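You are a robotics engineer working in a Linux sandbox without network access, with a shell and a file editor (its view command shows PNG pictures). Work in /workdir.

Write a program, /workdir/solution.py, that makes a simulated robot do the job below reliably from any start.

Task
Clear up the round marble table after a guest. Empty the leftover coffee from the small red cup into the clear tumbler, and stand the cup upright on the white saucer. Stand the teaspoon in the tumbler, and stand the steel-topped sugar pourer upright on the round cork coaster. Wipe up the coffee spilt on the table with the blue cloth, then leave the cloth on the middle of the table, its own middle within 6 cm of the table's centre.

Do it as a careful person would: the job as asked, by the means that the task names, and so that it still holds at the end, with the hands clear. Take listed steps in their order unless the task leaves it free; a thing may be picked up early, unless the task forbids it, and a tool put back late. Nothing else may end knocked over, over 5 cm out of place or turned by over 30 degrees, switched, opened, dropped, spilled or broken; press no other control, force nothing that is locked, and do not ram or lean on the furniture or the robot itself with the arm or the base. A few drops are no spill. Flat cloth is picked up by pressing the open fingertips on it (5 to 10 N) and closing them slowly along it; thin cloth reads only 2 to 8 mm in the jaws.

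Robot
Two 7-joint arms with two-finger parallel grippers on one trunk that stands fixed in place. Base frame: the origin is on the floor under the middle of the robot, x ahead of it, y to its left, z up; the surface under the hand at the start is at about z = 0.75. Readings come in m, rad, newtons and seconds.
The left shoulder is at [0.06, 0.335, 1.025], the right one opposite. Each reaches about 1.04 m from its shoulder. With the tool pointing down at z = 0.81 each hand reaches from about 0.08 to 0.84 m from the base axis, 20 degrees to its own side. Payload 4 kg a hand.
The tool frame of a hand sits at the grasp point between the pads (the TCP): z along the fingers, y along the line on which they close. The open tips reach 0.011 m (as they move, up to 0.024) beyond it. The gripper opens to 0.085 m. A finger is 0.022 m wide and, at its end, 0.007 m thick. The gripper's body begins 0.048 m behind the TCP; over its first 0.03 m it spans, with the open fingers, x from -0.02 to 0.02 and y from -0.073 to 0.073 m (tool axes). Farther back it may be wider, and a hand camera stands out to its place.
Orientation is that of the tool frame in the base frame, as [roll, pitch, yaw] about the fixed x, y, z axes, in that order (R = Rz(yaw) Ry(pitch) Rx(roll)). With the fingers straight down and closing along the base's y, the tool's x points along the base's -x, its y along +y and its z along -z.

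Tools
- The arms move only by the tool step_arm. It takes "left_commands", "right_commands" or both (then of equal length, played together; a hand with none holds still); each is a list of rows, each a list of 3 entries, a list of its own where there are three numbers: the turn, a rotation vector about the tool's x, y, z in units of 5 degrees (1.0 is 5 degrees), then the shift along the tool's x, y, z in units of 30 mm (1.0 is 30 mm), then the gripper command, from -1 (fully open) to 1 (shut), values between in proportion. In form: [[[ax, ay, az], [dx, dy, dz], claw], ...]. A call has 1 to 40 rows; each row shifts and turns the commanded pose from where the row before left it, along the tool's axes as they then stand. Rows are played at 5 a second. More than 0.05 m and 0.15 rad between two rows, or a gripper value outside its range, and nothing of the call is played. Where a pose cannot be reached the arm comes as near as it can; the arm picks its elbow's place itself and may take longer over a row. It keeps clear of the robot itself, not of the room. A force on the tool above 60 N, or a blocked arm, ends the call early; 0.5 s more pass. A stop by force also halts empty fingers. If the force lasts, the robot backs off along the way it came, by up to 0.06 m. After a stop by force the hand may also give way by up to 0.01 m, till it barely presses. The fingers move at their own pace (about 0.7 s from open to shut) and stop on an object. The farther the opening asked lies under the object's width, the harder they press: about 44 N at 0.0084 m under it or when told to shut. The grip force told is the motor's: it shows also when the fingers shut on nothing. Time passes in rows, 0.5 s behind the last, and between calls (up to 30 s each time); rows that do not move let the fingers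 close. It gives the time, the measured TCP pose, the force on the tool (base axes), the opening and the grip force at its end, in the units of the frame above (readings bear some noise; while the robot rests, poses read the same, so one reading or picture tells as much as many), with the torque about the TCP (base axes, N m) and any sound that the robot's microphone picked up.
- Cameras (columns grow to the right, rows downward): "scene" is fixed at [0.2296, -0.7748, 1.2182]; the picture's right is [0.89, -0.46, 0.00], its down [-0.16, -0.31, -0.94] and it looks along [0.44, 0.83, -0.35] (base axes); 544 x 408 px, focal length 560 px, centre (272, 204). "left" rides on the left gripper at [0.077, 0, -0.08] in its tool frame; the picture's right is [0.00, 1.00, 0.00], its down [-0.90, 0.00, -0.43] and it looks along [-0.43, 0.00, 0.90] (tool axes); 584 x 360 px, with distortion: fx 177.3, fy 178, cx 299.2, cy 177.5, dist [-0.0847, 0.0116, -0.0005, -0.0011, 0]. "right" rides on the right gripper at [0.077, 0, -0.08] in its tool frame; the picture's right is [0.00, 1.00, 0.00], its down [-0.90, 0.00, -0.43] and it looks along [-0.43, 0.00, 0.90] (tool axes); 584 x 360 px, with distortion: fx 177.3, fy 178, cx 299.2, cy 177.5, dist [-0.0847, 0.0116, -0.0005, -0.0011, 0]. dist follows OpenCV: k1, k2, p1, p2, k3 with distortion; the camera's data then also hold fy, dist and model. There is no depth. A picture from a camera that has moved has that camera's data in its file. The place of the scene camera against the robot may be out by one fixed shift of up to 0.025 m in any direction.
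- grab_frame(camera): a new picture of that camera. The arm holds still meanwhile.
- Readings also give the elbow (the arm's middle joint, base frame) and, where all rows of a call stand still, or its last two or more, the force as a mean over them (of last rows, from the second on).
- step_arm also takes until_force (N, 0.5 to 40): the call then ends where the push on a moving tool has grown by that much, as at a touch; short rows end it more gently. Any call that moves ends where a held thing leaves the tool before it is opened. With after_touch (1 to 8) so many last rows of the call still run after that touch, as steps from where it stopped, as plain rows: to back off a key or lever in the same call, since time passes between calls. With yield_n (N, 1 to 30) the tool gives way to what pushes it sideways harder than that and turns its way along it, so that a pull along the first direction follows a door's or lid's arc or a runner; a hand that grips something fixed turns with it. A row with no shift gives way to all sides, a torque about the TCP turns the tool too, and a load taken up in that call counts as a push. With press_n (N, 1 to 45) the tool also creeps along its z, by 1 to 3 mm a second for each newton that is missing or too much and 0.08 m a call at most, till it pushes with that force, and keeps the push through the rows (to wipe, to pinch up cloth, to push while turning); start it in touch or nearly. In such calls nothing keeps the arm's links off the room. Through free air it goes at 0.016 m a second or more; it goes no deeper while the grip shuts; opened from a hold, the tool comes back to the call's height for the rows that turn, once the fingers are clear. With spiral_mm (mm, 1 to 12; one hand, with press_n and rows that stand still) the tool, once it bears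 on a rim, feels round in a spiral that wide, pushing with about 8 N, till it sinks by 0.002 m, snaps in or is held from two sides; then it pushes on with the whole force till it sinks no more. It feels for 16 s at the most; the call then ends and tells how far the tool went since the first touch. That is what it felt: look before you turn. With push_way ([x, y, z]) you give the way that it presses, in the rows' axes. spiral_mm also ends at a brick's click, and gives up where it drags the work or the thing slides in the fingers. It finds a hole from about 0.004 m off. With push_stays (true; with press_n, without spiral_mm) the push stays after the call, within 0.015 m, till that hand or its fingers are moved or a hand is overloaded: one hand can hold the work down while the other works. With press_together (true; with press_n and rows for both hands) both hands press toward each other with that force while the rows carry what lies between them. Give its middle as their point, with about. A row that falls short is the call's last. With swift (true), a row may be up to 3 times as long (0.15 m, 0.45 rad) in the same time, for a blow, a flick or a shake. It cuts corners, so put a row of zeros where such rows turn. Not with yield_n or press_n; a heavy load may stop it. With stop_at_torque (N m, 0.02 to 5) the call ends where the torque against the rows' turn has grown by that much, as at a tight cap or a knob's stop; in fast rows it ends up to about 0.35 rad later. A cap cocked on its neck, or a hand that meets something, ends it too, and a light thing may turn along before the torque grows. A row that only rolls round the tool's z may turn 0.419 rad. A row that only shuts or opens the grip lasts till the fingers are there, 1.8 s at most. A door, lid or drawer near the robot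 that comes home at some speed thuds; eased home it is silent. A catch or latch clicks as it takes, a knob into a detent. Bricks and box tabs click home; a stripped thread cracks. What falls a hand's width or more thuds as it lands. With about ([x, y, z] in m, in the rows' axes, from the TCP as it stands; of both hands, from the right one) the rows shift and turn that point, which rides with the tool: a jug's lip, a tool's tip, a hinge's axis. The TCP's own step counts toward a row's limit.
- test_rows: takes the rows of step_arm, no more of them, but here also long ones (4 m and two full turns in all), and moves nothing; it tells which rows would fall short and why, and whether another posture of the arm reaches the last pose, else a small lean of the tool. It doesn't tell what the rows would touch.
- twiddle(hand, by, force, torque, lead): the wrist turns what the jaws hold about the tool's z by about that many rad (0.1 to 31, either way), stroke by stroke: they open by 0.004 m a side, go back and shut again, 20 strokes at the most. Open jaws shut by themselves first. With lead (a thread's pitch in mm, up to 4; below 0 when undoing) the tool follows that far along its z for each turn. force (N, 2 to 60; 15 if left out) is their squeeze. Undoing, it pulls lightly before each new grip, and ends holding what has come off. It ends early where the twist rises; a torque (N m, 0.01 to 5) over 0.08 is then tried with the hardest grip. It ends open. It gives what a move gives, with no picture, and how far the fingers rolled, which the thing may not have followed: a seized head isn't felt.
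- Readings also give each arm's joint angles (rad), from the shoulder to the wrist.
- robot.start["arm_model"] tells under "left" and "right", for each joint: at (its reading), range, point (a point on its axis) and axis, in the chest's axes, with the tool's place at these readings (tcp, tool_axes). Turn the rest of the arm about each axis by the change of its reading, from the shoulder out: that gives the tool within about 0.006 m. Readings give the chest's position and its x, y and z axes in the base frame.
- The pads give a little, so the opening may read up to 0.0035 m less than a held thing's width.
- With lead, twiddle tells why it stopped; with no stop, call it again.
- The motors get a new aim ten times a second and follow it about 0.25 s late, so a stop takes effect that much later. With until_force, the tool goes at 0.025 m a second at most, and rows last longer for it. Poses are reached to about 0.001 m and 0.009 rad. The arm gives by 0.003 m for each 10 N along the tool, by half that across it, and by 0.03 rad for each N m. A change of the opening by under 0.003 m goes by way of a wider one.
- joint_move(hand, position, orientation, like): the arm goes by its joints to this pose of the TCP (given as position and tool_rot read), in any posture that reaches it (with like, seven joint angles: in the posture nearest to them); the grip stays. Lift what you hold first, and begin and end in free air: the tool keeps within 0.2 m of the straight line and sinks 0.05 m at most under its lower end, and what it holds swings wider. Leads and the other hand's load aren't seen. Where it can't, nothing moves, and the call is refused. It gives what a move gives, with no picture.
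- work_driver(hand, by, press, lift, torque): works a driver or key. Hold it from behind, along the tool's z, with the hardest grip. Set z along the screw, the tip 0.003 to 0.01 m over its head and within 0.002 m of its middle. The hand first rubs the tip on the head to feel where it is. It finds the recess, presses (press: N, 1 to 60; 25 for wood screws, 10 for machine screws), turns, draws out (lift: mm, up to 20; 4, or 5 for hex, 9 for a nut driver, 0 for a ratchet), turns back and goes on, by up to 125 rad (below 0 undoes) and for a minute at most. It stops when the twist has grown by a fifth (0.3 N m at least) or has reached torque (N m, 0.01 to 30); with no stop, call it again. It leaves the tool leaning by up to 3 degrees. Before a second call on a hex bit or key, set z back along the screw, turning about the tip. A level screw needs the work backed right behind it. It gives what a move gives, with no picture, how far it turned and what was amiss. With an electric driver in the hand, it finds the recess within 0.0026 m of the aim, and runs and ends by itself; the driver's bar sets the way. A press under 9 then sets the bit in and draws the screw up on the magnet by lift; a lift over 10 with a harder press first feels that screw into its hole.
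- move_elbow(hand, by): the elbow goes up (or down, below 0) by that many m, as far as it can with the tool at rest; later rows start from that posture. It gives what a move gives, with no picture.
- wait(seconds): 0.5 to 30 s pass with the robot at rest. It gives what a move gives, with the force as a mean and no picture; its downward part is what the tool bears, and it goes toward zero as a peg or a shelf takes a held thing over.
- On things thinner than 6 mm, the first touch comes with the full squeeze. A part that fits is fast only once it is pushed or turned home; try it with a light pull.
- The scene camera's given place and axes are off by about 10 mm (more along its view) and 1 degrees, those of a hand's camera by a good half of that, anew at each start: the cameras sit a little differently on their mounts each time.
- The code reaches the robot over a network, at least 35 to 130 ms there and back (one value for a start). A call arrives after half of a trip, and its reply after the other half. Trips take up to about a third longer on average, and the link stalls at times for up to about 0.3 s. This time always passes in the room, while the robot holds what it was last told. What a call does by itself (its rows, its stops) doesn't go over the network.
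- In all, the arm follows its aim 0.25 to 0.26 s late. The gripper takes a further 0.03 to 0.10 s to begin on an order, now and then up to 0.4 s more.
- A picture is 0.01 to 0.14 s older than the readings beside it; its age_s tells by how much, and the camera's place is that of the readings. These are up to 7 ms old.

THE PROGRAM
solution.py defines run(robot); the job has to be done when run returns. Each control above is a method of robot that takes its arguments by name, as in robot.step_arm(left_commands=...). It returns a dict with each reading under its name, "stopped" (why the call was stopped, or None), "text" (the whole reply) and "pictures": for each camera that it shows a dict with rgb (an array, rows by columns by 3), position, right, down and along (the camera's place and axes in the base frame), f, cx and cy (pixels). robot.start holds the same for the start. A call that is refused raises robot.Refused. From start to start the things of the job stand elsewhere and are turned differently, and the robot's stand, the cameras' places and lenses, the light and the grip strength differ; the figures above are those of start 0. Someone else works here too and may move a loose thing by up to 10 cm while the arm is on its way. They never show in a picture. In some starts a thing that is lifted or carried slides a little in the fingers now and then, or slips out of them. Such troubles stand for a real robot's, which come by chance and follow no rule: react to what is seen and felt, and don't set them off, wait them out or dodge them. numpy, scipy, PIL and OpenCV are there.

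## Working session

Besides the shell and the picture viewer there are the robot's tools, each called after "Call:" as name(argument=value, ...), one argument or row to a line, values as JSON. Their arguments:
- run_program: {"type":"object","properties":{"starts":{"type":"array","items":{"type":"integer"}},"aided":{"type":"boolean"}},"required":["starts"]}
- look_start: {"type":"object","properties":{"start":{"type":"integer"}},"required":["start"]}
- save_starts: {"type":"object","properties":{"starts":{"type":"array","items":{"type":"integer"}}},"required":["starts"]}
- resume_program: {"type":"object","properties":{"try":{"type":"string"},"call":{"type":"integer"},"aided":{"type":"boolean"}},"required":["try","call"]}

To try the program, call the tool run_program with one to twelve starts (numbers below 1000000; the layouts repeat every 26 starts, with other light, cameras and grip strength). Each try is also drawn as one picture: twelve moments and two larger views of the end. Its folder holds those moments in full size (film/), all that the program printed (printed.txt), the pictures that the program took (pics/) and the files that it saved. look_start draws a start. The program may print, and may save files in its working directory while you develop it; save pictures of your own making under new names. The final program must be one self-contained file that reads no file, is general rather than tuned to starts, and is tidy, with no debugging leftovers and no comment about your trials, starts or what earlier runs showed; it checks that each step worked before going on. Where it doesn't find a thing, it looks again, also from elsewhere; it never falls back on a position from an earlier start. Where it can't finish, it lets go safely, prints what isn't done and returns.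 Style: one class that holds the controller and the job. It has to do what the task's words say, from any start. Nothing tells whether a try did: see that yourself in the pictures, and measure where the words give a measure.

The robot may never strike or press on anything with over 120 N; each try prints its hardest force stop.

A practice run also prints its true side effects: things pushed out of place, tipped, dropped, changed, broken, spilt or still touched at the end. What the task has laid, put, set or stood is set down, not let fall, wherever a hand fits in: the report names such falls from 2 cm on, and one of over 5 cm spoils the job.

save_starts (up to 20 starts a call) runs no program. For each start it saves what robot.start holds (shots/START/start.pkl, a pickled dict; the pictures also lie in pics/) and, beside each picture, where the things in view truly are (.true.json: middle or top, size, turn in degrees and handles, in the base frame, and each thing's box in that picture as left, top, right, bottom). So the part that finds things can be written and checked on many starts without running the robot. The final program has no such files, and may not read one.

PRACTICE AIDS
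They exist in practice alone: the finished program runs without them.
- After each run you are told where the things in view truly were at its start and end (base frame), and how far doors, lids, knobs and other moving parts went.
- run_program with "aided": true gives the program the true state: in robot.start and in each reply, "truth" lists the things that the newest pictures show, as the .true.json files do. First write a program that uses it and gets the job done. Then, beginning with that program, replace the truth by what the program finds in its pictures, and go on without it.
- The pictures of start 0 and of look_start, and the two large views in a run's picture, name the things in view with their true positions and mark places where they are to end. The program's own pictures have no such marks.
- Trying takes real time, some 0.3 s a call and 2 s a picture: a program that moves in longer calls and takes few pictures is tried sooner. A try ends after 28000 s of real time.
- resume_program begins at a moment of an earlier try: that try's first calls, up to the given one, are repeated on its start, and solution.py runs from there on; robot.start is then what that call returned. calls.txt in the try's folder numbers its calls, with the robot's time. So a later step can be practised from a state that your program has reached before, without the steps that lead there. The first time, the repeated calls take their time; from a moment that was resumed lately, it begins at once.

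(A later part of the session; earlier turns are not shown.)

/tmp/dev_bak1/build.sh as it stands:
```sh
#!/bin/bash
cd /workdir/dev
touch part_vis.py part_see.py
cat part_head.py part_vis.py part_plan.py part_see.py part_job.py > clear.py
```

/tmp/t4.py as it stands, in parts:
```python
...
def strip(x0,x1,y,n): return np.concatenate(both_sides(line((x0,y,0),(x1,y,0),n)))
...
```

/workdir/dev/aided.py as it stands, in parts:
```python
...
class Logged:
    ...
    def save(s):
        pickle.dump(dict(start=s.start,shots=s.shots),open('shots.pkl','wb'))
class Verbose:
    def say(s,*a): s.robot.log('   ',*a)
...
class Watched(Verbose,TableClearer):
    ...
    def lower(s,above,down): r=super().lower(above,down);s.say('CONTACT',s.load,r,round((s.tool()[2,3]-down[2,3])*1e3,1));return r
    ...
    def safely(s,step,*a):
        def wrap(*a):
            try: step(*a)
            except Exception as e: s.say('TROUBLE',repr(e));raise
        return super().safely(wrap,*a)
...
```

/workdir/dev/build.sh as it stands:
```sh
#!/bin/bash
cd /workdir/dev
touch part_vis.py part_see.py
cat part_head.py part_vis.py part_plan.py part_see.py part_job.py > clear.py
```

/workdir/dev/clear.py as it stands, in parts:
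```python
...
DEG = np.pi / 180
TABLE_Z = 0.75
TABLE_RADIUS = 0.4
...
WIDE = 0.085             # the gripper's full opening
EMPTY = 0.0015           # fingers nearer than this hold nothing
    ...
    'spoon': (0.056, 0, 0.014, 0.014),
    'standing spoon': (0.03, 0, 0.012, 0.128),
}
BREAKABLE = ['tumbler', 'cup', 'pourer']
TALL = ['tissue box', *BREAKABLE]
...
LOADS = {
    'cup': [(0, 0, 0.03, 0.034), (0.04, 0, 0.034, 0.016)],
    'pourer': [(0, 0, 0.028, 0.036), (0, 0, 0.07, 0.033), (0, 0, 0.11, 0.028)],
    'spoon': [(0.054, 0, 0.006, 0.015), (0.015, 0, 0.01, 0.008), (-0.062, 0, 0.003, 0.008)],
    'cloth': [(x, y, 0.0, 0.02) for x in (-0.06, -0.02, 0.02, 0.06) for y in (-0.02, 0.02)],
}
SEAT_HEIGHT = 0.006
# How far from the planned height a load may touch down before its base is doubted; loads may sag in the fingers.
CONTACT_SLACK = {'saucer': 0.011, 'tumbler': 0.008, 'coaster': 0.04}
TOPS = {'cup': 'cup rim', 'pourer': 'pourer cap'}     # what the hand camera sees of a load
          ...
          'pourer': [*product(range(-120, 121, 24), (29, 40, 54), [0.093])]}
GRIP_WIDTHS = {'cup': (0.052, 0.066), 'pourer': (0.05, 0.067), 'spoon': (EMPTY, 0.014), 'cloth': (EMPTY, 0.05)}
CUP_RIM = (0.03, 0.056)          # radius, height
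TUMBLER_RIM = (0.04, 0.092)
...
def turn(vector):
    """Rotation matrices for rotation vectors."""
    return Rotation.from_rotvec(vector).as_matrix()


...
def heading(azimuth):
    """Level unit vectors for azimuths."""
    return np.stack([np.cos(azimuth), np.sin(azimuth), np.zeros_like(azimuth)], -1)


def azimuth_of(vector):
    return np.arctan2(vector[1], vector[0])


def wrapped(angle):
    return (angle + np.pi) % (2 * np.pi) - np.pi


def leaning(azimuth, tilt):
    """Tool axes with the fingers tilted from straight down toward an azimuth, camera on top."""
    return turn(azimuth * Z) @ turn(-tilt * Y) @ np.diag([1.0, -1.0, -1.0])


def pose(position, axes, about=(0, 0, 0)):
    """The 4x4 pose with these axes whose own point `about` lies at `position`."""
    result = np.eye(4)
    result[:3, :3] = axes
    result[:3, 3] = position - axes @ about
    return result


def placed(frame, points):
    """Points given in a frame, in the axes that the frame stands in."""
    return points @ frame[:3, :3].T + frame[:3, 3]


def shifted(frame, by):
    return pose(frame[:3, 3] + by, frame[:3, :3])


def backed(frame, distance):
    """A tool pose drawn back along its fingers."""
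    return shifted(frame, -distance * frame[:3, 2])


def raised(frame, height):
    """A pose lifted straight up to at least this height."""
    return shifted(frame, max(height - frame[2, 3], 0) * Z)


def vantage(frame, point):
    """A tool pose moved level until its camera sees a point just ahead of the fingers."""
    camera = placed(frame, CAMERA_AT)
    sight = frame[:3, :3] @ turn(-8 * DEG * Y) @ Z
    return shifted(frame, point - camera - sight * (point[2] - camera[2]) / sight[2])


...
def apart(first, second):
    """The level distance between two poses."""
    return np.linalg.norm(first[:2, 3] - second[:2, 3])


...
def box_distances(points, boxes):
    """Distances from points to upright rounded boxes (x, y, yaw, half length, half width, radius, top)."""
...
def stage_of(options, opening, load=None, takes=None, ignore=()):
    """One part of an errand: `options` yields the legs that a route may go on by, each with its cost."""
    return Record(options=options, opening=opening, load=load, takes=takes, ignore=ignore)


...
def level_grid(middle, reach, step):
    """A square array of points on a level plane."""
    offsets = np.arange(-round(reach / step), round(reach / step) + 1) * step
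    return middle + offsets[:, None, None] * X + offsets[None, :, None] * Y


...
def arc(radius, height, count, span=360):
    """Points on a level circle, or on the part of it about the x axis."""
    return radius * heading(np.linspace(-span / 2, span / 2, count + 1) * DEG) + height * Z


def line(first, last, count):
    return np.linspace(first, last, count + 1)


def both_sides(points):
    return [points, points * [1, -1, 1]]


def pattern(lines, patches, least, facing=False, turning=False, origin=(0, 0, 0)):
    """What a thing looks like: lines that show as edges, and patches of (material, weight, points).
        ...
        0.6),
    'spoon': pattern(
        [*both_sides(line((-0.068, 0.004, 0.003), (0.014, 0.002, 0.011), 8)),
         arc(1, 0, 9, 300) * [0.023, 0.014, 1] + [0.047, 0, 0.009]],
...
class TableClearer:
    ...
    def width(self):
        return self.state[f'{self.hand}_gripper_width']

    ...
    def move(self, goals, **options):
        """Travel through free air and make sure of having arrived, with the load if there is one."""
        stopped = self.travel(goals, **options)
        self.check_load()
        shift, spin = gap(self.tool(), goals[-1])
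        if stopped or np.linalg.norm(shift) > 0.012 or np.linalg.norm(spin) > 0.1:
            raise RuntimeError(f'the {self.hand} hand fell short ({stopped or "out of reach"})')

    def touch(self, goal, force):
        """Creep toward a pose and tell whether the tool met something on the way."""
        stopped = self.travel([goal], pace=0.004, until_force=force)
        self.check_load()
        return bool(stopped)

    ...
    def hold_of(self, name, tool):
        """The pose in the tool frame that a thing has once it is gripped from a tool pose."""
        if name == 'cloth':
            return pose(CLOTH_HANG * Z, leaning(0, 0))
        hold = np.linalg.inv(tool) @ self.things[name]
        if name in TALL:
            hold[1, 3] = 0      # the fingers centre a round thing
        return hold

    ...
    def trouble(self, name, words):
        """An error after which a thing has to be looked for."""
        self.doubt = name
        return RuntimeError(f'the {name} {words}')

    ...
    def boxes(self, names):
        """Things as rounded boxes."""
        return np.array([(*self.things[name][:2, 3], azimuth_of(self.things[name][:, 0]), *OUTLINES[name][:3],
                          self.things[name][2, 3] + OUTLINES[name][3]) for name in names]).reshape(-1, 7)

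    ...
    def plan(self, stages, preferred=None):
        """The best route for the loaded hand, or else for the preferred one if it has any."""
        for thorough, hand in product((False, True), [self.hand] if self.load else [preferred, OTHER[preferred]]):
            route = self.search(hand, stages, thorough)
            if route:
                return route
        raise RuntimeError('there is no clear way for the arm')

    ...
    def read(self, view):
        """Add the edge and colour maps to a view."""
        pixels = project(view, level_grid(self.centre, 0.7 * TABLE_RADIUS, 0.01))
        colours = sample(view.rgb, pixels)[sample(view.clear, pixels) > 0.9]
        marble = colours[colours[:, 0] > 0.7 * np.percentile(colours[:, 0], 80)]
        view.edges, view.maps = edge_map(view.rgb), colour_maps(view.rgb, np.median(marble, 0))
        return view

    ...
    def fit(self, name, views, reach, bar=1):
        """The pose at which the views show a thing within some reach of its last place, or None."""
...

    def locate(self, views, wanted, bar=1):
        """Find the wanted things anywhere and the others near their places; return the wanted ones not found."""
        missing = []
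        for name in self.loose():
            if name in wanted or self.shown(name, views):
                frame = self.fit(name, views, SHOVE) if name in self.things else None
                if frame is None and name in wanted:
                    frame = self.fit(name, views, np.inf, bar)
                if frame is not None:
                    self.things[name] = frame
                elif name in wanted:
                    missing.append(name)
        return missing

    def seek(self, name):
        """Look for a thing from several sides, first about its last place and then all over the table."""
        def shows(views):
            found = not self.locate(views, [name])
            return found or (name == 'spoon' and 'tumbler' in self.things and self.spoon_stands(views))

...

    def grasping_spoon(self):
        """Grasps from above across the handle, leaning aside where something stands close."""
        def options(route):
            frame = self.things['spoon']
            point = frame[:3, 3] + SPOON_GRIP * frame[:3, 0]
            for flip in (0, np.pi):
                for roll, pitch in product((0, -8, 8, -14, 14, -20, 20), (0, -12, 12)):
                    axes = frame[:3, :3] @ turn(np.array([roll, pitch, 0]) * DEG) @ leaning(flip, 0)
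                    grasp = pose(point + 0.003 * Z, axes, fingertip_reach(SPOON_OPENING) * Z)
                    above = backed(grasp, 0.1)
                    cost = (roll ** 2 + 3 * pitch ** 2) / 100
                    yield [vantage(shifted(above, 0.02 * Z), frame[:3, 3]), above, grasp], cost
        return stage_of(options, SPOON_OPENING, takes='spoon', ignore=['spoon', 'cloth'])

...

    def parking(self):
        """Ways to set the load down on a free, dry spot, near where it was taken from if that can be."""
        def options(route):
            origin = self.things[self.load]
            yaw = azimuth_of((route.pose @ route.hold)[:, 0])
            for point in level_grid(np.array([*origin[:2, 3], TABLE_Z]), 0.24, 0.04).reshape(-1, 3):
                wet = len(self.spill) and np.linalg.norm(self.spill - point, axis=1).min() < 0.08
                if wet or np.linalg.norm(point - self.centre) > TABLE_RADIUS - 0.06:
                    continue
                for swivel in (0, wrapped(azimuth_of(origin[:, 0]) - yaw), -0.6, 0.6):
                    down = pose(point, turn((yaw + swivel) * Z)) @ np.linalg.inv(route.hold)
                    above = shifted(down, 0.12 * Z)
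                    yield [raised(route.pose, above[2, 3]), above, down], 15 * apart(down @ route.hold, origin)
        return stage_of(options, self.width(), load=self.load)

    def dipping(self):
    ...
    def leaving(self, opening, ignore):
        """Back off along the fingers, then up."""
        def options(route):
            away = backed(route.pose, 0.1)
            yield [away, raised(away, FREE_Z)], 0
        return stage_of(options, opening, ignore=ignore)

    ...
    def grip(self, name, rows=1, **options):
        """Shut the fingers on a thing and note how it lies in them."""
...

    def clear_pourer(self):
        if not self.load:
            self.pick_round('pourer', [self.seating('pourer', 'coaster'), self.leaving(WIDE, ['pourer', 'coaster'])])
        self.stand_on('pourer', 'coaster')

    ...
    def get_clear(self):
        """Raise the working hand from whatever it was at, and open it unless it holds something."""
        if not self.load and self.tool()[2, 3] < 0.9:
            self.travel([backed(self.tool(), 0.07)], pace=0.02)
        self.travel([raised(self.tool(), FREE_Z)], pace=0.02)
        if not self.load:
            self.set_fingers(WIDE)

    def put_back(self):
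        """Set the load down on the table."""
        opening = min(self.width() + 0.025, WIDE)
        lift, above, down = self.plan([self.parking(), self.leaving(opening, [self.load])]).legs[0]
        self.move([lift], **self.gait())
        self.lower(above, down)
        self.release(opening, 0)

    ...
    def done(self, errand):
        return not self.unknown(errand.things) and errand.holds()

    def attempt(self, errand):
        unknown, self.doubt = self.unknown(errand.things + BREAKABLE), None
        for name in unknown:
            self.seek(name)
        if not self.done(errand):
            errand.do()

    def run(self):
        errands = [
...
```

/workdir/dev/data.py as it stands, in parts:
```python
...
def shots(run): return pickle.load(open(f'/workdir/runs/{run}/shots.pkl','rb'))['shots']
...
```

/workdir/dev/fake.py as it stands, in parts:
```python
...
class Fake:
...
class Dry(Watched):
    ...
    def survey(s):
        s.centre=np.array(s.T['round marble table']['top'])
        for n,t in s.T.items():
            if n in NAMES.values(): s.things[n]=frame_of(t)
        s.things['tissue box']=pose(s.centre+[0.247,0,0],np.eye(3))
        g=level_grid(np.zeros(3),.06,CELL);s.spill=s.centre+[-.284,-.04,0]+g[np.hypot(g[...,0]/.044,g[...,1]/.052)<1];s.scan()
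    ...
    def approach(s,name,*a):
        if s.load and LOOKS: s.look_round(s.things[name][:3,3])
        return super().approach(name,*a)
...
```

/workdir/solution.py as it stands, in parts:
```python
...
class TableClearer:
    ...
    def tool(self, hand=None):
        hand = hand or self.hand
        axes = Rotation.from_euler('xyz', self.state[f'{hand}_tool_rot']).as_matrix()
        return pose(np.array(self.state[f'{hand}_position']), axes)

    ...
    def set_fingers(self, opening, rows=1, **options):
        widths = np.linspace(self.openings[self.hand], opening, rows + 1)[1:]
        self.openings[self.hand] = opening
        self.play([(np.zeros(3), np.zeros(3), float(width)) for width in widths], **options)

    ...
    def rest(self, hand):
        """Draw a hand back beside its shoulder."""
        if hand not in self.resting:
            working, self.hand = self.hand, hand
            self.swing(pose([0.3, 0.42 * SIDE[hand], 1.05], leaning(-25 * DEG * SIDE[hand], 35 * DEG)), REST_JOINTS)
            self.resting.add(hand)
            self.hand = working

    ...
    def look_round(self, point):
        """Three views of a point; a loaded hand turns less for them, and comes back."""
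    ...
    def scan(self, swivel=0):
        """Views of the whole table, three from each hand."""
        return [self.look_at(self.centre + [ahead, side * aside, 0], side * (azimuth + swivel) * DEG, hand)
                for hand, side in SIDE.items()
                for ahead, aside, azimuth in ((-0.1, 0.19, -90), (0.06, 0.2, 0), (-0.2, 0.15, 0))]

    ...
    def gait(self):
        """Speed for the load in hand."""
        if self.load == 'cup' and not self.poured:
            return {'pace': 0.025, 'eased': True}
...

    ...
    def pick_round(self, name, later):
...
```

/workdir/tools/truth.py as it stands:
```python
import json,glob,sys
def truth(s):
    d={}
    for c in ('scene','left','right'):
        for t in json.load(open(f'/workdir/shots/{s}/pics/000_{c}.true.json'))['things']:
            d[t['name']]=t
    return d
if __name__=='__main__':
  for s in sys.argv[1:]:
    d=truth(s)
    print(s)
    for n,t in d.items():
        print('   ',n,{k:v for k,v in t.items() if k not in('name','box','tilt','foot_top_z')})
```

```bash
cd /workdir && cat dev/rand.py | head -90; echo ------; cat tools/ends.py; ls shots | tr '\n' ' '; cat shots/0/pics/*left*.true.json | head -60
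```

```text
"""Dev only: the planner on made-up layouts within the ranges seen."""
from fake import *
import traceback
RANGE={'espresso cup':((-.16,-.36),(.05,-.09),.045),'tumbler':((-.26,-.27),(.03,-.02),.04),'saucer':((.02,-.28),(.24,-.1),.075),'teaspoon':((-.3,-.27),(0,-.05),.045),'sugar pourer':((-.24,.14),(.25,.37),.035),'coaster':((-.01,.04),(.28,.29),.05)}
def layout(n):
    f=Fake(n%13);rng=np.random.default_rng(n);C=np.array(f.T['round marble table']['top']);done={}
    while len(done)<6:
        done={}
        for k,(lo,hi,r) in RANGE.items():
            for _ in range(50):
                p=rng.uniform(lo,hi)
                ok=.08<np.linalg.norm(p)<.4-r-.002 and all(np.linalg.norm(p-q)>r+RANGE[o][2]+(.01 if 'teaspoon' in(k,o) else .03) for o,q in done.items())
                ok=ok and box_distances(np.array([*p,0]),np.array([(.247,0,0,.06,.115,0,1),(-.177,.147,-.75,.09,.08,0,1),(-.28,-.045,0,0,0,.045,1)])).min()>r+(.005 if k in('teaspoon','coaster') else .03)
                if ok: done[k]=p;break
    for k,p in done.items():
        f.T[k]['centre']=[*(C[:2]+p),f.T[k]['centre'][2]]
        if k in('espresso cup','teaspoon'): f.T[k]['yaw']=rng.uniform(-180,180)
    f.start['truth']=list(f.T.values());return f,done
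if __name__=='__main__':
  os.makedirs('/tmp/fake%d'%os.getpid(),exist_ok=True);os.chdir('/tmp/fake%d'%os.getpid())
  import clear;clear.ATTEMPTS=2
  for a in sys.argv[1:]:
    n=int(a);f,done=layout(n);j=Dry(f);out=io.StringIO()
    try:
        with contextlib.redirect_stdout(out): j.run()
    except Exception: print(n,'CRASH',traceback.format_exc()[-700:])
    L=out.getvalue().strip().split('\n');log=open('log.txt').read().split('\n');fails=[l.split('FAILED')[1].strip() for l in log if 'FAILED' in l]
    costs=[float(l.split('cost ')[1].split()[0]) for l in log if 'cost' in l and ('grasping' in l)]
    print(n,'OK' if 'cleared' in L[-1] else L[-1][:70],costs,[l.split()[-1] for l in log if 'cloth off' in l][-1:],sorted(set(fails)) or '',{k[:3]:(p*1e3).round().astype(int).tolist() for k,p in done.items()} if fails or 'cleared' not in L[-1] else '',flush=True)
------
"""Dev only: the end of each run: last film frame and the last top view."""
import sys,glob,cv2,numpy as np,os
ims=[]
for r in sys.argv[1:]:
    a=cv2.imread(sorted(glob.glob(f'/workdir/runs/{r}/film/*.png'))[-1]);a=cv2.resize(a,(400,300),interpolation=cv2.INTER_AREA)
    b=cv2.imread(sorted(glob.glob(f'/workdir/runs/{r}/pics/*_right.png'))[-2])[:300,110:370]
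    im=np.hstack([a,b]).astype(float);im=(im*min(170/np.percentile(b,85),2)).clip(0,255).astype(np.uint8).copy();cv2.putText(im,r,(4,16),0,.55,(0,255,0));ims.append(im)
if len(ims)%2: ims.append(ims[0]*0)
cv2.imwrite('/workdir/view/a.png',np.vstack([np.hstack(ims[i:i+2]) for i in range(0,len(ims),2)]))
0 1 10 11 12 15 2 3 4 5 6 7 8 9 {"time_s": 0.0, "things": [{"name": "espresso cup", "centre": [0.608, -0.295, 0.778], "size": [0.084, 0.06, 0.056], "yaw": 150.0, "tilt": 0, "foot_top_z": [0.75, 0.806], "handles": [[0.575, -0.276, 0.787]], "box": [127, 183, 156, 210]}, {"name": "tumbler", "centre": [0.618, -0.113, 0.796], "size": [0.08, 0.078, 0.092], "yaw": 118.0, "tilt": 0, "foot_top_z": [0.75, 0.842], "box": [174, 181, 217, 221]}, {"name": "saucer", "centre": [0.773, -0.195, 0.76], "size": [0.15, 0.148, 0.02], "yaw": -6.0, "tilt": 0, "foot_top_z": [0.75, 0.77], "box": [170, 215, 204, 247]}, {"name": "teaspoon", "centre": [0.461, -0.126, 0.757], "size": [0.14, 0.029, 0.014], "yaw": -157.0, "tilt": 0, "foot_top_z": [0.75, 0.764], "handles": [[0.479, -0.118, 0.757]], "box": [168, 116, 204, 163]}, {"name": "sugar pourer", "centre": [0.739, 0.284, 0.817], "size": [0.068, 0.068, 0.135], "yaw": -174.0, "tilt": 0, "foot_top_z": [0.75, 0.885], "box": [322, 214, 349, 260]}, {"name": "coaster", "centre": [0.611, 0.222, 0.753], "size": [0.1, 0.1, 0.006], "yaw": 6.0, "tilt": 0, "foot_top_z": [0.75, 0.756], "box": [298, 174, 331, 204]}, {"name": "microfibre cloth", "centre": [0.426, 0.197, 0.757], "corners": [[0.552, 0.184, 0.757], [0.416, 0.312, 0.757], [0.308, 0.2, 0.763], [0.451, 0.076, 0.753]], "top_z": 0.778, "box": [261, 75, 354, 174]}, {"name": "round marble table", "top": [0.603, 0.05, 0.75], "size": [0.55, 0.55], "yaw": -90.0}]}
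```

```bash
cd /workdir && python - <<'E'
import re
def sub(f,a,b):
    s=open(f).read();assert s.count(a)==1,(f,a,s.count(a));open(f,'w').write(s.replace(a,b))
import glob
def edit(a,b):
    fs=[f for f in glob.glob('dev/part_*.py') if a in open(f).read()];assert len(fs)==1,(a,fs);sub(fs[0],a,b)
edit("""    'standing spoon': (0.03, 0, 0.012, 0.128),
""","""    'standing spoon': (0.03, 0, 0.012, 0.128),
    'lying pourer': (0.055, 0.02, 0.014, 0.068),
""")
edit("""}
SEAT_HEIGHT = 0.006
""","""}
LOADS['lying pourer'] = LOADS['pourer']
# The pourer's own frame when it lies with its cap toward x.
TOPPLED = np.array([[0, 0, 1, -0.0675], [1, 0, 0, 0], [0, 1, 0, 0.033], [0, 0, 0, 1]])
SEAT_HEIGHT = 0.006
""")
edit("""GRIP_WIDTHS = {'cup': (0.052, 0.066), 'pourer': (0.05, 0.067), 'spoon': (EMPTY, 0.014), 'cloth': (EMPTY, 0.05)}
""","""GRIP_WIDTHS = {'cup': (0.052, 0.066), 'pourer': (0.05, 0.067), 'lying pourer': (0.055, 0.07),
               'spoon': (EMPTY, 0.014), 'cloth': (EMPTY, 0.05)}
""")
edit("""        hold = np.linalg.inv(tool) @ self.things[name]
        if name in TALL:
""","""        hold = np.linalg.inv(tool) @ self.things[name] @ (TOPPLED if name == 'lying pourer' else np.eye(4))
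        if name != 'spoon':
""")
edit("""    'spoon': pattern(
""","""    'lying pourer': pattern(
        both_sides(line((-0.06, 0.034, 0.033), (0.015, 0.032, 0.033), 6)),
        [('plain', -0.4, arc(0.012, 0.055, 8) + 0.045 * X)],
        0.8, turning=True, origin=(0.045, 0, 0)),
    'spoon': pattern(
""")
edit("""    def locate(self, views, wanted, bar=1):
""","""    def pourer_lies(self, views):
        \"\"\"Look for the pourer lying on its side, and note it if it is there.\"\"\"
        frame = self.fit('lying pourer', views, np.inf)
        if frame is not None:
            self.things['lying pourer'] = frame
            self.things.pop('pourer', None)
        return frame is not None

    def locate(self, views, wanted, bar=1):
""")
edit("""            found = not self.locate(views, [name])
            return found or""","""            found = (name == 'pourer' and self.pourer_lies(views)) or not self.locate(views, [name])
            return found or""")
edit("""    def grasping_spoon(self):
""","""    def grasping_lying(self):
        \"\"\"Grasps from above across the toppled pourer's waist, with the camera on the side of its cap.\"\"\"
        def options(route):
            frame = self.things['lying pourer']
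            for tilt in (-6, -16, -26):
                grasp = frame @ pose(TOPPLED[2, 3] * Z, leaning(0, tilt * DEG), 0.005 * Z)
                above = backed(grasp, 0.12)
                yield [vantage(shifted(above, 0.04 * Z), frame[:3, 3]), above, grasp], 0
        return stage_of(options, WIDE, takes='lying pourer', ignore=['lying pourer', 'cloth'])

    def grasping_spoon(self):
""")
edit("""    def parking(self):
        \"\"\"Ways to set the load down on a free, dry spot, near where it was taken from if that can be.\"\"\"
        def options(route):
            origin = self.things[self.load]
            yaw = azimuth_of((route.pose @ route.hold)[:, 0])
            for point in level_grid(np.array([*origin[:2, 3], TABLE_Z]), 0.24, 0.04).reshape(-1, 3):
                wet = len(self.spill) and np.linalg.norm(self.spill - point, axis=1).min() < 0.08
                if wet or np.linalg.norm(point - self.centre) > TABLE_RADIUS - 0.06:
                    continue
                for swivel in (0, wrapped(azimuth_of(origin[:, 0]) - yaw), -0.6, 0.6):
                    down = pose(point, turn((yaw + swivel) * Z)) @ np.linalg.inv(route.hold)
                    above = shifted(down, 0.12 * Z)
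                    yield [raised(route.pose, above[2, 3]), above, down], 15 * apart(down @ route.hold, origin)
        return stage_of(options, self.width(), load=self.load)
""","""    def parking(self, name, opening):
        \"\"\"Ways to stand the load on a free, dry spot, near where it was taken from if that can be.\"\"\"
        origin = self.things[name]
        spots = level_grid(np.array([*origin[:2, 3], TABLE_Z]), 0.24, 0.06).reshape(-1, 3)
        free = np.linalg.norm(spots - self.centre, axis=1) < TABLE_RADIUS - 0.06
        free &= box_distances(spots, self.boxes(other for other in self.things if other != name)).min(1) > 0.04
        free &= cKDTree(self.spill).query(spots)[0] > 0.08

        def options(route):
            yaw = azimuth_of((route.pose @ route.hold)[:, 0])
            for point, swivel in product(spots[free], np.arange(-160, 161, 32) * DEG):
                down = pose(point, turn((yaw + swivel) * Z)) @ np.linalg.inv(route.hold)
                above = shifted(down, 0.12 * Z)
                yield [raised(route.pose, above[2, 3]), above, down], 15 * apart(down @ route.hold, origin)
        return stage_of(options, opening, load=name)
""")
edit("""        lift, above, down = self.plan([self.parking(), self.leaving(opening, [self.load])]).legs[0]
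""","""        lift, above, down = self.plan([self.parking(self.load, opening), self.leaving(opening, [self.load])]).legs[0]
""")
edit("""    def clear_pourer(self):
""","""    def raise_pourer(self):
        \"\"\"Take the toppled pourer by its waist and stand it on the table again.\"\"\"
        name = 'lying pourer'
        above, grasp = self.approach(name, [self.grasping_lying(), self.parking(name, WIDE), self.leaving(WIDE, [name])])
        self.move([above, backed(grasp, 0.055)], pace=0.03)
        if self.touch(grasp, 4):
            raise self.trouble(name, 'was met early by a finger')
        self.grip(name)
        self.put_back()
        self.things['pourer'] = self.things.pop(name)
        self.seek('pourer')

    def clear_pourer(self):
""")
edit("""            self.seek(name)
        if not self.done(errand):
""","""            self.seek(name)
        if 'lying pourer' in self.things:
            self.raise_pourer()
        if not self.done(errand):
""")
E
bash dev/build.sh && cat dev/fake.py
```

```text
"""Dev only: a kinematic stand-in for the robot, to test the planner."""
import sys,pickle,copy,os,io,contextlib
sys.path.insert(0,'/workdir/dev');sys.path.insert(0,'/workdir/tools')
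from aided import *
from truth import truth
class Fake:
    class Refused(Exception): pass
    def __init__(s,n,jit=0,seed=0):
        s.start=pickle.load(open(f'/workdir/shots/{n}/start.pkl','rb'));s.T=truth(n)
        rng=np.random.default_rng(seed)
        if jit:
            C=np.array(s.T['round marble table']['top'])
            R={'espresso cup':.045,'tumbler':.04,'saucer':.075,'teaspoon':.06,'sugar pourer':.034,'coaster':.05}
            for k in ('espresso cup','teaspoon'): s.T[k]['yaw']=rng.uniform(-180,180)
            for k in rng.permutation(list(R))[:jit]:
                for _ in range(100):
                    p=np.array(s.T[k]['centre'])+rng.uniform(.03,.1)*heading(rng.uniform(0,6.3))
                    ok=np.linalg.norm((p-C)[:2])<.385-R[k] and all(np.linalg.norm((p-s.T[o]['centre'])[:2])>R[k]+R[o]+.02 for o in R if o!=k)
                    ok=ok and box_distances(p*[1,1,0],np.array([(C[0]+.247,C[1],0,.06,.115,0,1),(C[0]-.177,C[1]+.147,-.75,.09,.08,0,1),(C[0]-.28,C[1]-.045,0,0,0,.06,1)])).min()>R[k]+.02
                    if ok: s.T[k]['centre']=list(p);break
        s.start['truth']=list(s.T.values())
        s.st={k:v for k,v in s.start.items() if k not in('pictures','truth','arm_model')};s.st['text']=''
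        s.arms={h:arm_chain(s.start['arm_model'][h],np.array(s.start['chest position'])) for h in SIDE}
    def put(s,h,q):
        T=forward(s.arms[h],q)[0][0];s.st=dict(s.st)
        s.st[h+'_joint angles']=list(q[0]);s.st[h+'_position']=list(T[:3,3].round(4));s.st[h+'_tool_rot']=list(Rotation.from_matrix(T[:3,:3]).as_euler('xyz'))
    def step_arm(s,**kw):
        h='left' if 'left_commands' in kw else 'right';q=np.array([s.st[h+'_joint angles']]);T=forward(s.arms[h],q)[0][0]
        for r,d,c in kw[h+'_commands']:
            assert np.linalg.norm(d)*.03<=.05 and np.linalg.norm(r)*5*DEG<=.15 and -1<=c<=1
            T=T@pose(np.array(d)*.03,turn(np.array(r)*5*DEG));q,e=inverse(s.arms[h],q,T[None],3);q=np.clip(q,s.arms[h].low,s.arms[h].high)
        s.put(h,q);s.st['time_s']=round(s.st['time_s']+.2*len(kw[h+'_commands'])+.6,1)
        who=[sys._getframe(i).f_code.co_name for i in range(2,8)]
        s.st['stopped']='touch' if 'until_force' in kw and 'pick_round' not in who else None
        w=(1-c)/2*WIDE;s.st[h+'_gripper_width']=w if w>0 else (.008 if 'clear_spoon' in who or 'clear_spill' in who else .06)
        return s.st
    def joint_move(s,hand,position,orientation,like):
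        q,e=inverse(s.arms[hand],np.array([like]),pose(np.array(position),Rotation.from_euler('xyz',orientation).as_matrix())[None],20);s.put(hand,q);s.st['time_s']+=5;s.st['stopped']=None;return s.st
    def wait(s,seconds): return s.st
    def grab_frame(s,camera): return {'pictures':{camera:None},'truth':list(s.T.values())}
class Dry(Watched):
    wiped=False
    def look(s): return 1
    def wipe(s): super().wipe();s.wiped=True
    def survey(s):
        s.centre=np.array(s.T['round marble table']['top'])
        for n,t in s.T.items():
            if n in NAMES.values(): s.things[n]=frame_of(t)
        s.things['tissue box']=pose(s.centre+[0.247,0,0],np.eye(3))
        g=level_grid(np.zeros(3),.06,CELL);s.spill=s.centre+[-.284,-.04,0]+g[np.hypot(g[...,0]/.044,g[...,1]/.052)<1];s.scan()
    def sighting(s,name,view): return s.things[name]
    def shown(s,name,views): return False
    def cloth_is_below(s): return True
    def cup_is_empty(s): return True
    def locate(s,*a): return []
    def follow_load(s,frames,view): return frames
    def find_spill(s,*a): s.spill=np.empty((0,3)) if s.wiped else s.spill;s.say('cloth off',np.linalg.norm(s.things['cloth'][:2,3]-s.centre[:2]).round(3))
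    def spoon_stands(s,v):
        a=azimuth_of(-s.things.pop('spoon')[:,0]);s.things['standing spoon']=pose(s.things['tumbler'][:3,3]+.03*heading(a),turn(a*Z));return True
    def lower(s,above,down): s.move([above,down]);return True
    def approach(s,name,*a):
        if s.load and LOOKS: s.look_round(s.things[name][:3,3])
        return super().approach(name,*a)
LOOKS=int(os.environ.get('LOOKS',0))
if __name__=='__main__':
    os.makedirs('/tmp/fake%d'%os.getpid(),exist_ok=True);os.chdir('/tmp/fake%d'%os.getpid())
    jit=int(sys.argv[1])
    for a in sys.argv[2:]:
        n=int(a);f=Fake(n%13,jit,n);j=Dry(f);j.run()
        print('== start',n,'time',f.st['time_s'])
        for l in open('log.txt'):
            if l.startswith('  ') and not('viewing' in l and 'FAILED' not in l and float(l.split('cost ')[1].split()[0])<4): print(l.rstrip()[:200])
```

```bash
cd /workdir/dev && sed -i "s/'pick_round' not in who else None/'pick_round' not in who and who[2]!='raise_pourer' else None/" fake.py && cat > lying.py <<'E'
"""Dev only: the planner on made-up places of a toppled pourer."""
from fake import *
os.makedirs('/tmp/fake%d'%os.getpid(),exist_ok=True);os.chdir('/tmp/fake%d'%os.getpid())
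for n in range(int(sys.argv[1]),int(sys.argv[2])):
    f=Fake(n%13);j=Dry(f);j.survey();rng=np.random.default_rng(n);j.seek=lambda name:None
    j.things['cup']=j.things['saucer'];del j.things['spoon'];home=j.things.pop('pourer')
    while True:
        yaw=rng.uniform(-np.pi,np.pi);F=pose(home[:3,3]+rng.uniform(.05,.12)*heading(yaw+rng.normal()*.5),turn(yaw*Z))
        P=placed(F,line((-.06,0,0),(.06,0,0),5))
        if np.linalg.norm(P-j.centre,axis=1).max()<.39 and box_distances(P,j.boxes(k for k in j.things if k in TALL)).min()>.036: break
    j.things['lying pourer']=F;t=time.process_time()
    try: j.raise_pourer();j.get_clear();j.clear_pourer();r='OK'
    except RuntimeError as e: r=str(e)
    L=[l.strip() for l in open('log.txt') if l.startswith('  ') and ('lying' in l or "['parking" in l)]
    print(n,(F[:2,3]-j.centre[:2]).round(2),round(yaw/DEG),r,'cpu %.0f'%(time.process_time()-t),[l.split(']',1)[1] for l in L],flush=True)
E
export OMP_NUM_THREADS=1; (timeout 550 python lying.py 0 16 > /tmp/l1.txt 2>&1 & timeout 550 python lying.py 16 32 > /tmp/l2.txt 2>&1; wait); cat /tmp/l1.txt /tmp/l2.txt | cut -c1-260
```

```text
Traceback (most recent call last):
  File "/workdir/dev/lying.py", line 12, in <module>
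    try: j.raise_pourer();j.get_clear();j.clear_pourer();r='OK'
         ~~~~~~~~~~~~~~^^
  File "/workdir/dev/clear.py", line 1352, in raise_pourer
    self.move([above, backed(grasp, 0.055)], pace=0.03)
    ~~~~~~~~~^^^^^^^^^^^^^^^^^^^^^^^^^^^^^^^^^^^^^^^^^^
  File "/workdir/dev/clear.py", line 595, in move
    stopped = self.travel(goals, **options)
  File "/workdir/dev/clear.py", line 591, in travel
    return self.play(steps, **options)
           ~~~~~~~~~^^^^^^^^^^^^^^^^^^
  File "/workdir/dev/clear.py", line 573, in play
    self.state = self.robot.step_arm(**{f'{self.hand}_commands': rows[first:first + 40]}, **options)
                 ~~~~~~~~~~~~~~~~~~~^^^^^^^^^^^^^^^^^^^^^^^^^^^^^^^^^^^^^^^^^^^^^^^^^^^^^^^^^^^^^^^^
  File "/workdir/dev/aided.py", line 23, in call
    try: r=getattr(s.robot,name)(**kw)
           ~~~~~~~~~~~~~~~~~~~~~^^^^^^
  File "/workdir/dev/fake.py", line 33, in step_arm
    who=[sys._getframe(i).f_code.co_name for i in range(2,8)]
         ~~~~~~~~~~~~~^^^
ValueError: call stack is not deep enough
Traceback (most recent call last):
  File "/workdir/dev/lying.py", line 12, in <module>
    try: j.raise_pourer();j.get_clear();j.clear_pourer();r='OK'
         ~~~~~~~~~~~~~~^^
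  File "/workdir/dev/clear.py", line 1352, in raise_pourer
    self.move([above, backed(grasp, 0.055)], pace=0.03)
    ~~~~~~~~~^^^^^^^^^^^^^^^^^^^^^^^^^^^^^^^^^^^^^^^^^^
  File "/workdir/dev/clear.py", line 595, in move
    stopped = self.travel(goals, **options)
  File "/workdir/dev/clear.py", line 591, in travel
    return self.play(steps, **options)
           ~~~~~~~~~^^^^^^^^^^^^^^^^^^
  File "/workdir/dev/clear.py", line 573, in play
    self.state = self.robot.step_arm(**{f'{self.hand}_commands': rows[first:first + 40]}, **options)
                 ~~~~~~~~~~~~~~~~~~~^^^^^^^^^^^^^^^^^^^^^^^^^^^^^^^^^^^^^^^^^^^^^^^^^^^^^^^^^^^^^^^^
  File "/workdir/dev/aided.py", line 23, in call
    try: r=getattr(s.robot,name)(**kw)
           ~~~~~~~~~~~~~~~~~~~~~^^^^^^
  File "/workdir/dev/fake.py", line 33, in step_arm
    who=[sys._getframe(i).f_code.co_name for i in range(2,8)]
         ~~~~~~~~~~~~~^^^
ValueError: call stack is not deep enough
```

```bash
cd /workdir/dev && python - <<'E'
s=open('fake.py').read()
s=s.replace("who=[sys._getframe(i).f_code.co_name for i in range(2,8)]","who=[f.f_code.co_name for f,_ in traceback.walk_stack(sys._getframe(2))][:6]").replace("import sys,pickle","import traceback,sys,pickle").replace("who[2]!='raise_pourer'","who[3]!='raise_pourer'")
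open('fake.py','w').write(s)
E
export OMP_NUM_THREADS=1; (timeout 550 python lying.py 0 16 > /tmp/l1.txt 2>&1 & timeout 550 python lying.py 16 32 > /tmp/l2.txt 2>&1; wait); cat /tmp/l1.txt /tmp/l2.txt | cut -c1-260
```

```text
0 [0.03 0.2 ] -174 OK cpu 5 [' left cost 6.33 entry cpu 1.9 [(6, 26), (-46, 64), (-46, 64)]', ' left cost 3.30 direct cpu 0.2 [(-46, 64), (-46, 64)]']
1 [0.05 0.25] 162 OK cpu 4 [' left cost 2.47 entry cpu 1.7 [(-18, 26), (66, 64), (66, 64)]', ' left cost 0.90 direct cpu 0.2 [(66, 64), (66, 64)]']
2 [0.12 0.27] -86 there is no clear way for the arm cpu 0 ['']
3 [-0.05  0.12] -149 OK cpu 4 [' left cost 6.46 entry cpu 1.5 [(31, 26), (-85, 64), (-85, 64)]', ' left cost 5.05 direct cpu 0.3 [(-85, 64), (-85, 64)]']
4 [-0.07  0.23] 160 OK cpu 4 [' left cost 3.62 direct cpu 1.5 [(-20, 16), (-72, 74), (-72, 74)]', ' left cost 2.16 direct cpu 0.1 [(-72, 74), (-72, 74)]']
5 [0.13 0.24] -77 there is no clear way for the arm cpu 0 ['']
6 [0.16 0.26] 14 there is no clear way for the arm cpu 0 ['']
7 [0.02 0.29] -99 OK cpu 4 [' left cost 2.74 entry cpu 1.7 [(81, 26), (-67, 64), (-67, 64)]', ' left cost 1.37 direct cpu 0.1 [(-67, 64), (-67, 64)]']
8 [-0.03  0.15] -62 OK cpu 4 [' left cost 6.18 entry cpu 1.6 [(118, 16), (-94, 74), (-94, 74)]', ' left cost 4.52 direct cpu 0.2 [(-94, 74), (-94, 74)]']
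9 [0.01 0.23] 133 OK cpu 4 [' left cost 4.74 entry cpu 1.5 [(-47, 26), (69, 64), (69, 64)]', ' left cost 1.91 direct cpu 0.1 [(69, 64), (69, 64)]']
10 [0.07 0.29] 164 OK cpu 4 [' left cost 2.46 entry cpu 1.8 [(-16, 26), (-36, 64), (-36, 64)]', ' left cost 0.88 direct cpu 0.1 [(-36, 64), (-36, 64)]']
11 [-0.    0.28] -134 OK cpu 4 [' left cost 2.26 entry cpu 1.5 [(46, 26), (-70, 64), (-70, 64)]', ' left cost 0.86 direct cpu 0.1 [(-70, 64), (-70, 64)]']
12 [0.1  0.23] -115 OK cpu 4 [' left cost 2.19 entry cpu 1.5 [(65, 26), (-83, 64), (-83, 64)]', ' left cost 0.80 direct cpu 0.2 [(-83, 64), (-83, 64)]']
13 [0.03 0.27] 131 OK cpu 4 [' left cost 3.43 entry cpu 1.5 [(-49, 26), (67, 64), (67, 64)]', ' left cost 1.58 direct cpu 0.1 [(67, 64), (67, 64)]']
14 [0.14 0.31] 119 OK cpu 3 [' left cost 6.24 direct cpu 0.2 [(-61, 26), (-41, 64), (-41, 64)]', ' left cost 4.34 direct cpu 0.2 [(-41, 64), (-41, 64)]']
15 [0.04 0.34] -164 OK cpu 4 [' left cost 2.36 entry cpu 1.4 [(16, 26), (-36, 64), (-36, 64)]', ' left cost 0.85 direct cpu 0.1 [(-36, 64), (-36, 64)]']
16 [0.05 0.23] 24 OK cpu 4 [' left cost 6.19 entry cpu 1.3 [(-156, 6), (-40, 84), (-40, 84)]', ' left cost 4.84 direct cpu 0.2 [(-40, 84), (-40, 84)]']
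17 [-0.01  0.33] 124 OK cpu 4 [' left cost 2.29 entry cpu 1.5 [(-56, 26), (92, 64), (92, 64)]', ' left cost 0.92 direct cpu 0.2 [(92, 64), (92, 64)]']
18 [0.21 0.26] -36 there is no clear way for the arm cpu 0 ['']
19 [0.06 0.35] -158 OK cpu 4 [' left cost 3.32 direct cpu 1.7 [(22, 26), (-62, 64), (-62, 64)]', ' left cost 2.05 direct cpu 0.1 [(-62, 64), (-62, 64)]']
20 [0.13 0.3 ] -79 there is no clear way for the arm cpu 0 ['']
21 [-0.1   0.25] -148 OK cpu 4 [' left cost 5.31 direct cpu 1.5 [(32, 16), (-52, 74), (-52, 74)]', ' left cost 4.06 direct cpu 0.1 [(-52, 74), (-52, 74)]']
22 [0.01 0.1 ] -48 there is no clear way for the arm cpu 0 ['']
23 [0.03 0.29] -139 OK cpu 5 [' left cost 2.34 entry cpu 2.0 [(41, 26), (-75, 64), (-75, 64)]', ' left cost 0.93 direct cpu 0.2 [(-75, 64), (-75, 64)]']
24 [0.   0.28] -61 OK cpu 4 [' left cost 6.22 entry cpu 1.3 [(119, 6), (-61, 84), (-61, 84)]', ' left cost 4.65 direct cpu 0.1 [(-61, 84), (-61, 84)]']
25 [0.13 0.23] -122 OK cpu 4 [' left cost 2.26 entry cpu 1.7 [(58, 26), (-58, 64), (-58, 64)]', ' left cost 0.86 direct cpu 0.3 [(-58, 64), (-58, 64)]']
26 [0.19 0.27] -3 there is no clear way for the arm cpu 0 ['']
27 [0.06 0.25] -176 OK cpu 4 [' left cost 2.39 entry cpu 1.4 [(4, 26), (-48, 64), (-48, 64)]', ' left cost 0.85 direct cpu 0.1 [(-48, 64), (-48, 64)]']
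28 [0.09 0.31] -168 OK cpu 4 [' left cost 2.39 entry cpu 1.5 [(12, 26), (-40, 64), (-40, 64)]', ' left cost 0.83 direct cpu 0.1 [(-40, 64), (-40, 64)]']
29 [-0.08  0.15] -162 OK cpu 4 [' left cost 8.07 entry cpu 1.6 [(18, 16), (-98, 74), (-98, 74)]', ' left cost 6.59 direct cpu 0.2 [(-98, 74), (-98, 74)]']
30 [-0.04  0.21] -95 OK cpu 4 [' left cost 3.79 entry cpu 1.8 [(85, 26), (-95, 64), (-95, 64)]', ' left cost 2.46 direct cpu 0.1 [(-95, 64), (-95, 64)]']
31 [0.06 0.31] 145 OK cpu 4 [' left cost 2.34 entry cpu 1.9 [(-35, 26), (81, 64), (81, 64)]', ' left cost 0.85 direct cpu 0.1 [(81, 64), (81, 64)]']
```

```bash
cd /workdir && cat > tools/ed.py <<'E'
import glob
def edit(a,b):
    fs=[f for f in glob.glob('/workdir/dev/part_*.py') if a in open(f).read()];assert len(fs)==1,(a,fs)
    s=open(fs[0]).read();assert s.count(a)==1,(a,s.count(a));open(fs[0],'w').write(s.replace(a,b))
E
python - <<'E'
import sys;sys.path.insert(0,'/workdir/tools')
from ed import edit
edit("""            for tilt in (-6, -16, -26):
                grasp = frame @ pose(TOPPLED[2, 3] * Z, leaning(0, tilt * DEG), 0.005 * Z)
                above = backed(grasp, 0.12)
                yield [vantage(shifted(above, 0.04 * Z), frame[:3, 3]), above, grasp], 0
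""","""            for roll, tilt in product((0, -16, 16), (-3, -14, -26)):
                grasp = frame @ pose(TOPPLED[2, 3] * Z, turn(roll * DEG * X) @ leaning(0, tilt * DEG), 0.005 * Z)
                above = backed(grasp, 0.12)
                yield [vantage(above, frame[:3, 3]), above, grasp], abs(roll) / 8
""")
E
bash dev/build.sh; cd dev
export OMP_NUM_THREADS=1; (timeout 550 python lying.py 0 24 > /tmp/l1.txt 2>&1 & timeout 550 python lying.py 24 48 > /tmp/l2.txt 2>&1; wait); cat /tmp/l1.txt /tmp/l2.txt | cut -c1-130 | grep -v OK; cat /tmp/l1.txt /tmp/l2.txt | grep -c OK; cat why.py
```

```text
6 [0.16 0.26] 14 there is no clear way for the arm cpu 0 ['']
18 [0.21 0.26] -36 there is no clear way for the arm cpu 0 ['']
26 [0.19 0.27] -3 there is no clear way for the arm cpu 0 ['']
33 [0.16 0.34] -20 there is no clear way for the arm cpu 0 ['']
39 [0.22 0.24] 1 there is no clear way for the arm cpu 0 ['']
43
from rand import *
class Why(Dry):
    def rate(s,hand,routes,stage):
        super().rate(hand,routes,stage);n=stage.options.__qualname__.split('.')[1]
        ok=[r for r in routes if r.cost<np.inf]
        if n!='viewing': print('   ',hand,n,len(routes),len(ok),sorted({(round(azimuth_of(r.legs[0][-1][:,2])/DEG),round(np.arccos(-r.legs[0][-1][2,2])/DEG)) for r in ok}),'%.1f'%min([r.cost for r in ok]+[99]))
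os.chdir('/tmp')
for a in sys.argv[1:]:
    f,done=layout(int(a));j=Why(f);j.survey();print(a,'centre',j.centre[:2],'cup yaw %.0f'%f.T['espresso cup']['yaw'],{k[:3]:(p*1e3).round().astype(int).tolist() for k,p in done.items()})
    t=time.process_time()
    try: j.plan([j.grasping_round('cup'),j.tipping(),j.righting(),j.seating('cup','saucer'),j.leaving(WIDE,['cup','saucer'])],'right');print('  FOUND %.0f s'%(time.process_time()-t))
    except RuntimeError as e: print('  ',e)
```

```bash
cd /workdir && cat >> dev/aided.py <<'E'
class Toppler(Watched):
    """Dev only: the pourer is laid over, to have a lying one to practise on."""
    truthful=True
    def lying_truth(s):
        t=s.T['pourer']
        if t['tilt']<60: return None
        yaw=t['yaw']*DEG;yaw=s.fell+wrapped(2*(yaw-s.fell))/2
        return pose([*t['centre'][:2],TABLE_Z],turn(yaw*Z))
    def err(s,n,f):
        if n!='lying pourer' or f is None or s.lying_truth() is None: return super().err(n,f)
        g=s.lying_truth();return '%.0f,%.0f y%.0f'%(*((f-g)[:2,3]*1e3),wrapped(azimuth_of(f[:,0])-azimuth_of(g[:,0]))/DEG)
    def fit(s,name,views,reach,bar=1):
        f=super().fit(name,views,reach,bar)
        return s.lying_truth() if name=='lying pourer' and s.truthful else f
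    def note(s,r):
        super().note(r)
        if 'pictures' in r and s.robot.shots: s.robot.shots[-1]['fell']=getattr(s,'fell',None)
    def topple(s,rng):
        cands=[]
        while len(cands)<40:
            p=s.centre+[rng.uniform(-.25,.15),rng.uniform(0,.33),0];yaw=rng.uniform(-np.pi,np.pi);P=p+line((-.03,0,0),(.18,0,0),8)@turn(yaw*Z).T
            if np.linalg.norm(P-s.centre,axis=1).max()<.33 and box_distances(P,s.boxes(k for k in s.things if k in TALL+['saucer','spoon'] and k!='pourer')).min()>.06 and cKDTree(s.spill).query(P)[0].min()>.05 \
               and box_distances(P[:3],s.boxes(['cloth','coaster'])).min()>.02: cands.append((p,yaw))
        def options(route):
            for k,(p,yaw) in enumerate(cands):
                h=route.hold;up=turn(-azimuth_of(np.linalg.inv(h)[:,2])*Z)
                edge=up.T@np.array([.034,0,0])
                down=pose(p+.004*Z,turn(yaw*Z)@turn(46*DEG*Y)@up,edge)@np.linalg.inv(h)
                above=shifted(down,.1*Z);yield [raised(route.pose,above[2,3]),above,down],8*k
        st=stage_of(options,WIDE,load='pourer');later=[st,s.leaving(WIDE,['pourer'])]
        s.pick_round('pourer',later);leg=s.plan(later).legs[0];s.move(leg[:1],**s.gait());s.lower(*leg[1:])
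        s.fell=azimuth_of((s.tool()@s.hold)[:,2]);s.things['pourer']=pose([*(s.tool()@s.hold)[:2,3],TABLE_Z],np.eye(3))
        s.load=None;s.set_fingers(WIDE);s.get_clear();s.doubt='pourer';s.say('TOPPLED toward %.0f'%(s.fell/DEG))
def run_topple(robot,rounds=1,truthful=True,stand=True):
    j=Toppler(robot);j.truthful=truthful;rng=np.random.default_rng(int(abs(robot.start['left_position'][0])*1e6+abs(robot.start['right_position'][1])*1e4)+int(robot.start['pictures']['left']['rgb'].sum()))
    errand=Record(things=['pourer','coaster'],do=lambda:None,holds=lambda:False)
    try:
        j.survey()
        for k in range(rounds):
            j.topple(rng)
            if not stand: j.look_round(j.things['pourer'][:3,3]);j.scan(30);print(j.T['pourer'],j.fell/DEG);return
            if truthful: j.scan(30)
            for _ in range(4):
                if j.safely(j.attempt,errand): break
                if not j.doubt: j.safely(j.start_afresh)
            print('round',k,'fell %.0f'%(j.fell/DEG),j.T['pourer']['centre'],'tilt',j.T['pourer']['tilt'])
            if 'pourer' not in j.things or j.T['pourer']['tilt']>30: return
        j.clear_pourer();j.rest(j.hand)
    finally: j.robot.save();print('cpu %.0f s'%time.process_time())
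E
printf "import sys;sys.path.insert(0,'/workdir/dev')\nfrom aided import run_topple\ndef run(robot): run_topple(robot,stand=False)\n" > solution.py
```

```text
(no output)
```

Call:
run_program(
  starts=[1,2],
  aided=true,
)

```text
start 1: the program ran to its end; ended at 114 s after 53 calls; force stops 0; side effects: sugar tipped; sugar on the floor; picture: runs/049_start1/film.png
truly, at the start (base frame, m): espresso cup middle [0.55, -0.228, 0.778], turned -134.0 degrees; tumbler middle [0.407, -0.092, 0.796], turned -21.0 degrees; saucer middle [0.829, -0.15, 0.76], turned 91.0 degrees; teaspoon middle [0.625, 0.014, 0.757], turned 165.0 degrees; sugar pourer middle [0.776, 0.341, 0.817], turned 20.0 degrees; coaster middle [0.676, 0.219, 0.753], turned -173.0 degrees; microfibre cloth middle [0.476, 0.247, 0.757]; round marble table top [0.653, 0.1, 0.75], turned -90.0 degrees
truly, at the end (base frame, m): espresso cup middle [0.55, -0.228, 0.778], turned -134.0 degrees; tumbler middle [0.407, -0.092, 0.796], turned -21.0 degrees; saucer middle [0.829, -0.15, 0.76], turned 91.0 degrees; teaspoon middle [0.625, 0.014, 0.757], turned 165.0 degrees; sugar pourer middle [1.019, 1.179, 0.031], turned -177.0 degrees; coaster middle [0.688, 0.223, 0.753], turned -170.0 degrees; microfibre cloth middle [0.476, 0.247, 0.757]; round marble table top [0.653, 0.1, 0.75], turned -90.0 degrees
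{'name': 'sugar pourer', 'centre': [1.019, 1.179, 0.031], 'size': [0.068, 0.068, 0.135], 'yaw': -177.0, 'tilt': 93, 'foot_top_z': [-0.01, 0.071]} 25.0596885443086
cpu 18 s

start 2: the program ran to its end; ended at 111 s after 53 calls; force stops 0; side effects: sugar tipped; picture: runs/049_start2/film.png
truly, at the start (base frame, m): espresso cup middle [0.634, -0.175, 0.778], turned -125.0 degrees; tumbler middle [0.518, 0.043, 0.796], turned -151.0 degrees; saucer middle [0.685, -0.026, 0.76], turned -176.0 degrees; teaspoon middle [0.484, -0.103, 0.757], turned 137.0 degrees; sugar pourer middle [0.785, 0.439, 0.817], turned -5.0 degrees; coaster middle [0.723, 0.198, 0.753], turned -50.0 degrees; microfibre cloth middle [0.476, 0.247, 0.757]; round marble table top [0.653, 0.1, 0.75], turned -90.0 degrees
truly, at the end (base frame, m): espresso cup middle [0.634, -0.175, 0.778], turned -125.0 degrees; tumbler middle [0.518, 0.043, 0.796], turned -151.0 degrees; saucer middle [0.685, -0.026, 0.76], turned -176.0 degrees; teaspoon middle [0.484, -0.103, 0.757], turned 137.0 degrees; sugar pourer middle [0.654, 0.285, 0.781], turned 23.0 degrees; coaster middle [0.723, 0.198, 0.753], turned -50.0 degrees; microfibre cloth middle [0.476, 0.247, 0.757]; round marble table top [0.653, 0.1, 0.75], turned -90.0 degrees
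{'name': 'sugar pourer', 'centre': [0.654, 0.285, 0.781], 'size': [0.068, 0.068, 0.135], 'yaw': 23.0, 'tilt': 93, 'foot_top_z': [0.732, 0.83]} -75.91436720822249
cpu 17 s
```

```bash
cd /workdir && for s in 1 2; do grep -n "TOPPLED" -B8 -A28 runs/049_start$s/log.txt | grep -v "room\|joint_move" | cut -c1-230 | grep "pourer\|TOPP"; echo; done
```

```text
51-    CONTACT pourer True -4.9
56:    TOPPLED toward 25
60-34 picture left look<look<look_at<look_round [('pourer', [1.019, 1.179, 0.031], -177.0, 93), ('coaster', [0.688, 0.223, 0.753], -170.0, 0)]

51-    CONTACT pourer True -4.2
56:    TOPPLED toward -76
60-34 picture left look<look<look_at<look_round [('pourer', [0.654, 0.285, 0.781], 23.0, 93)]
```

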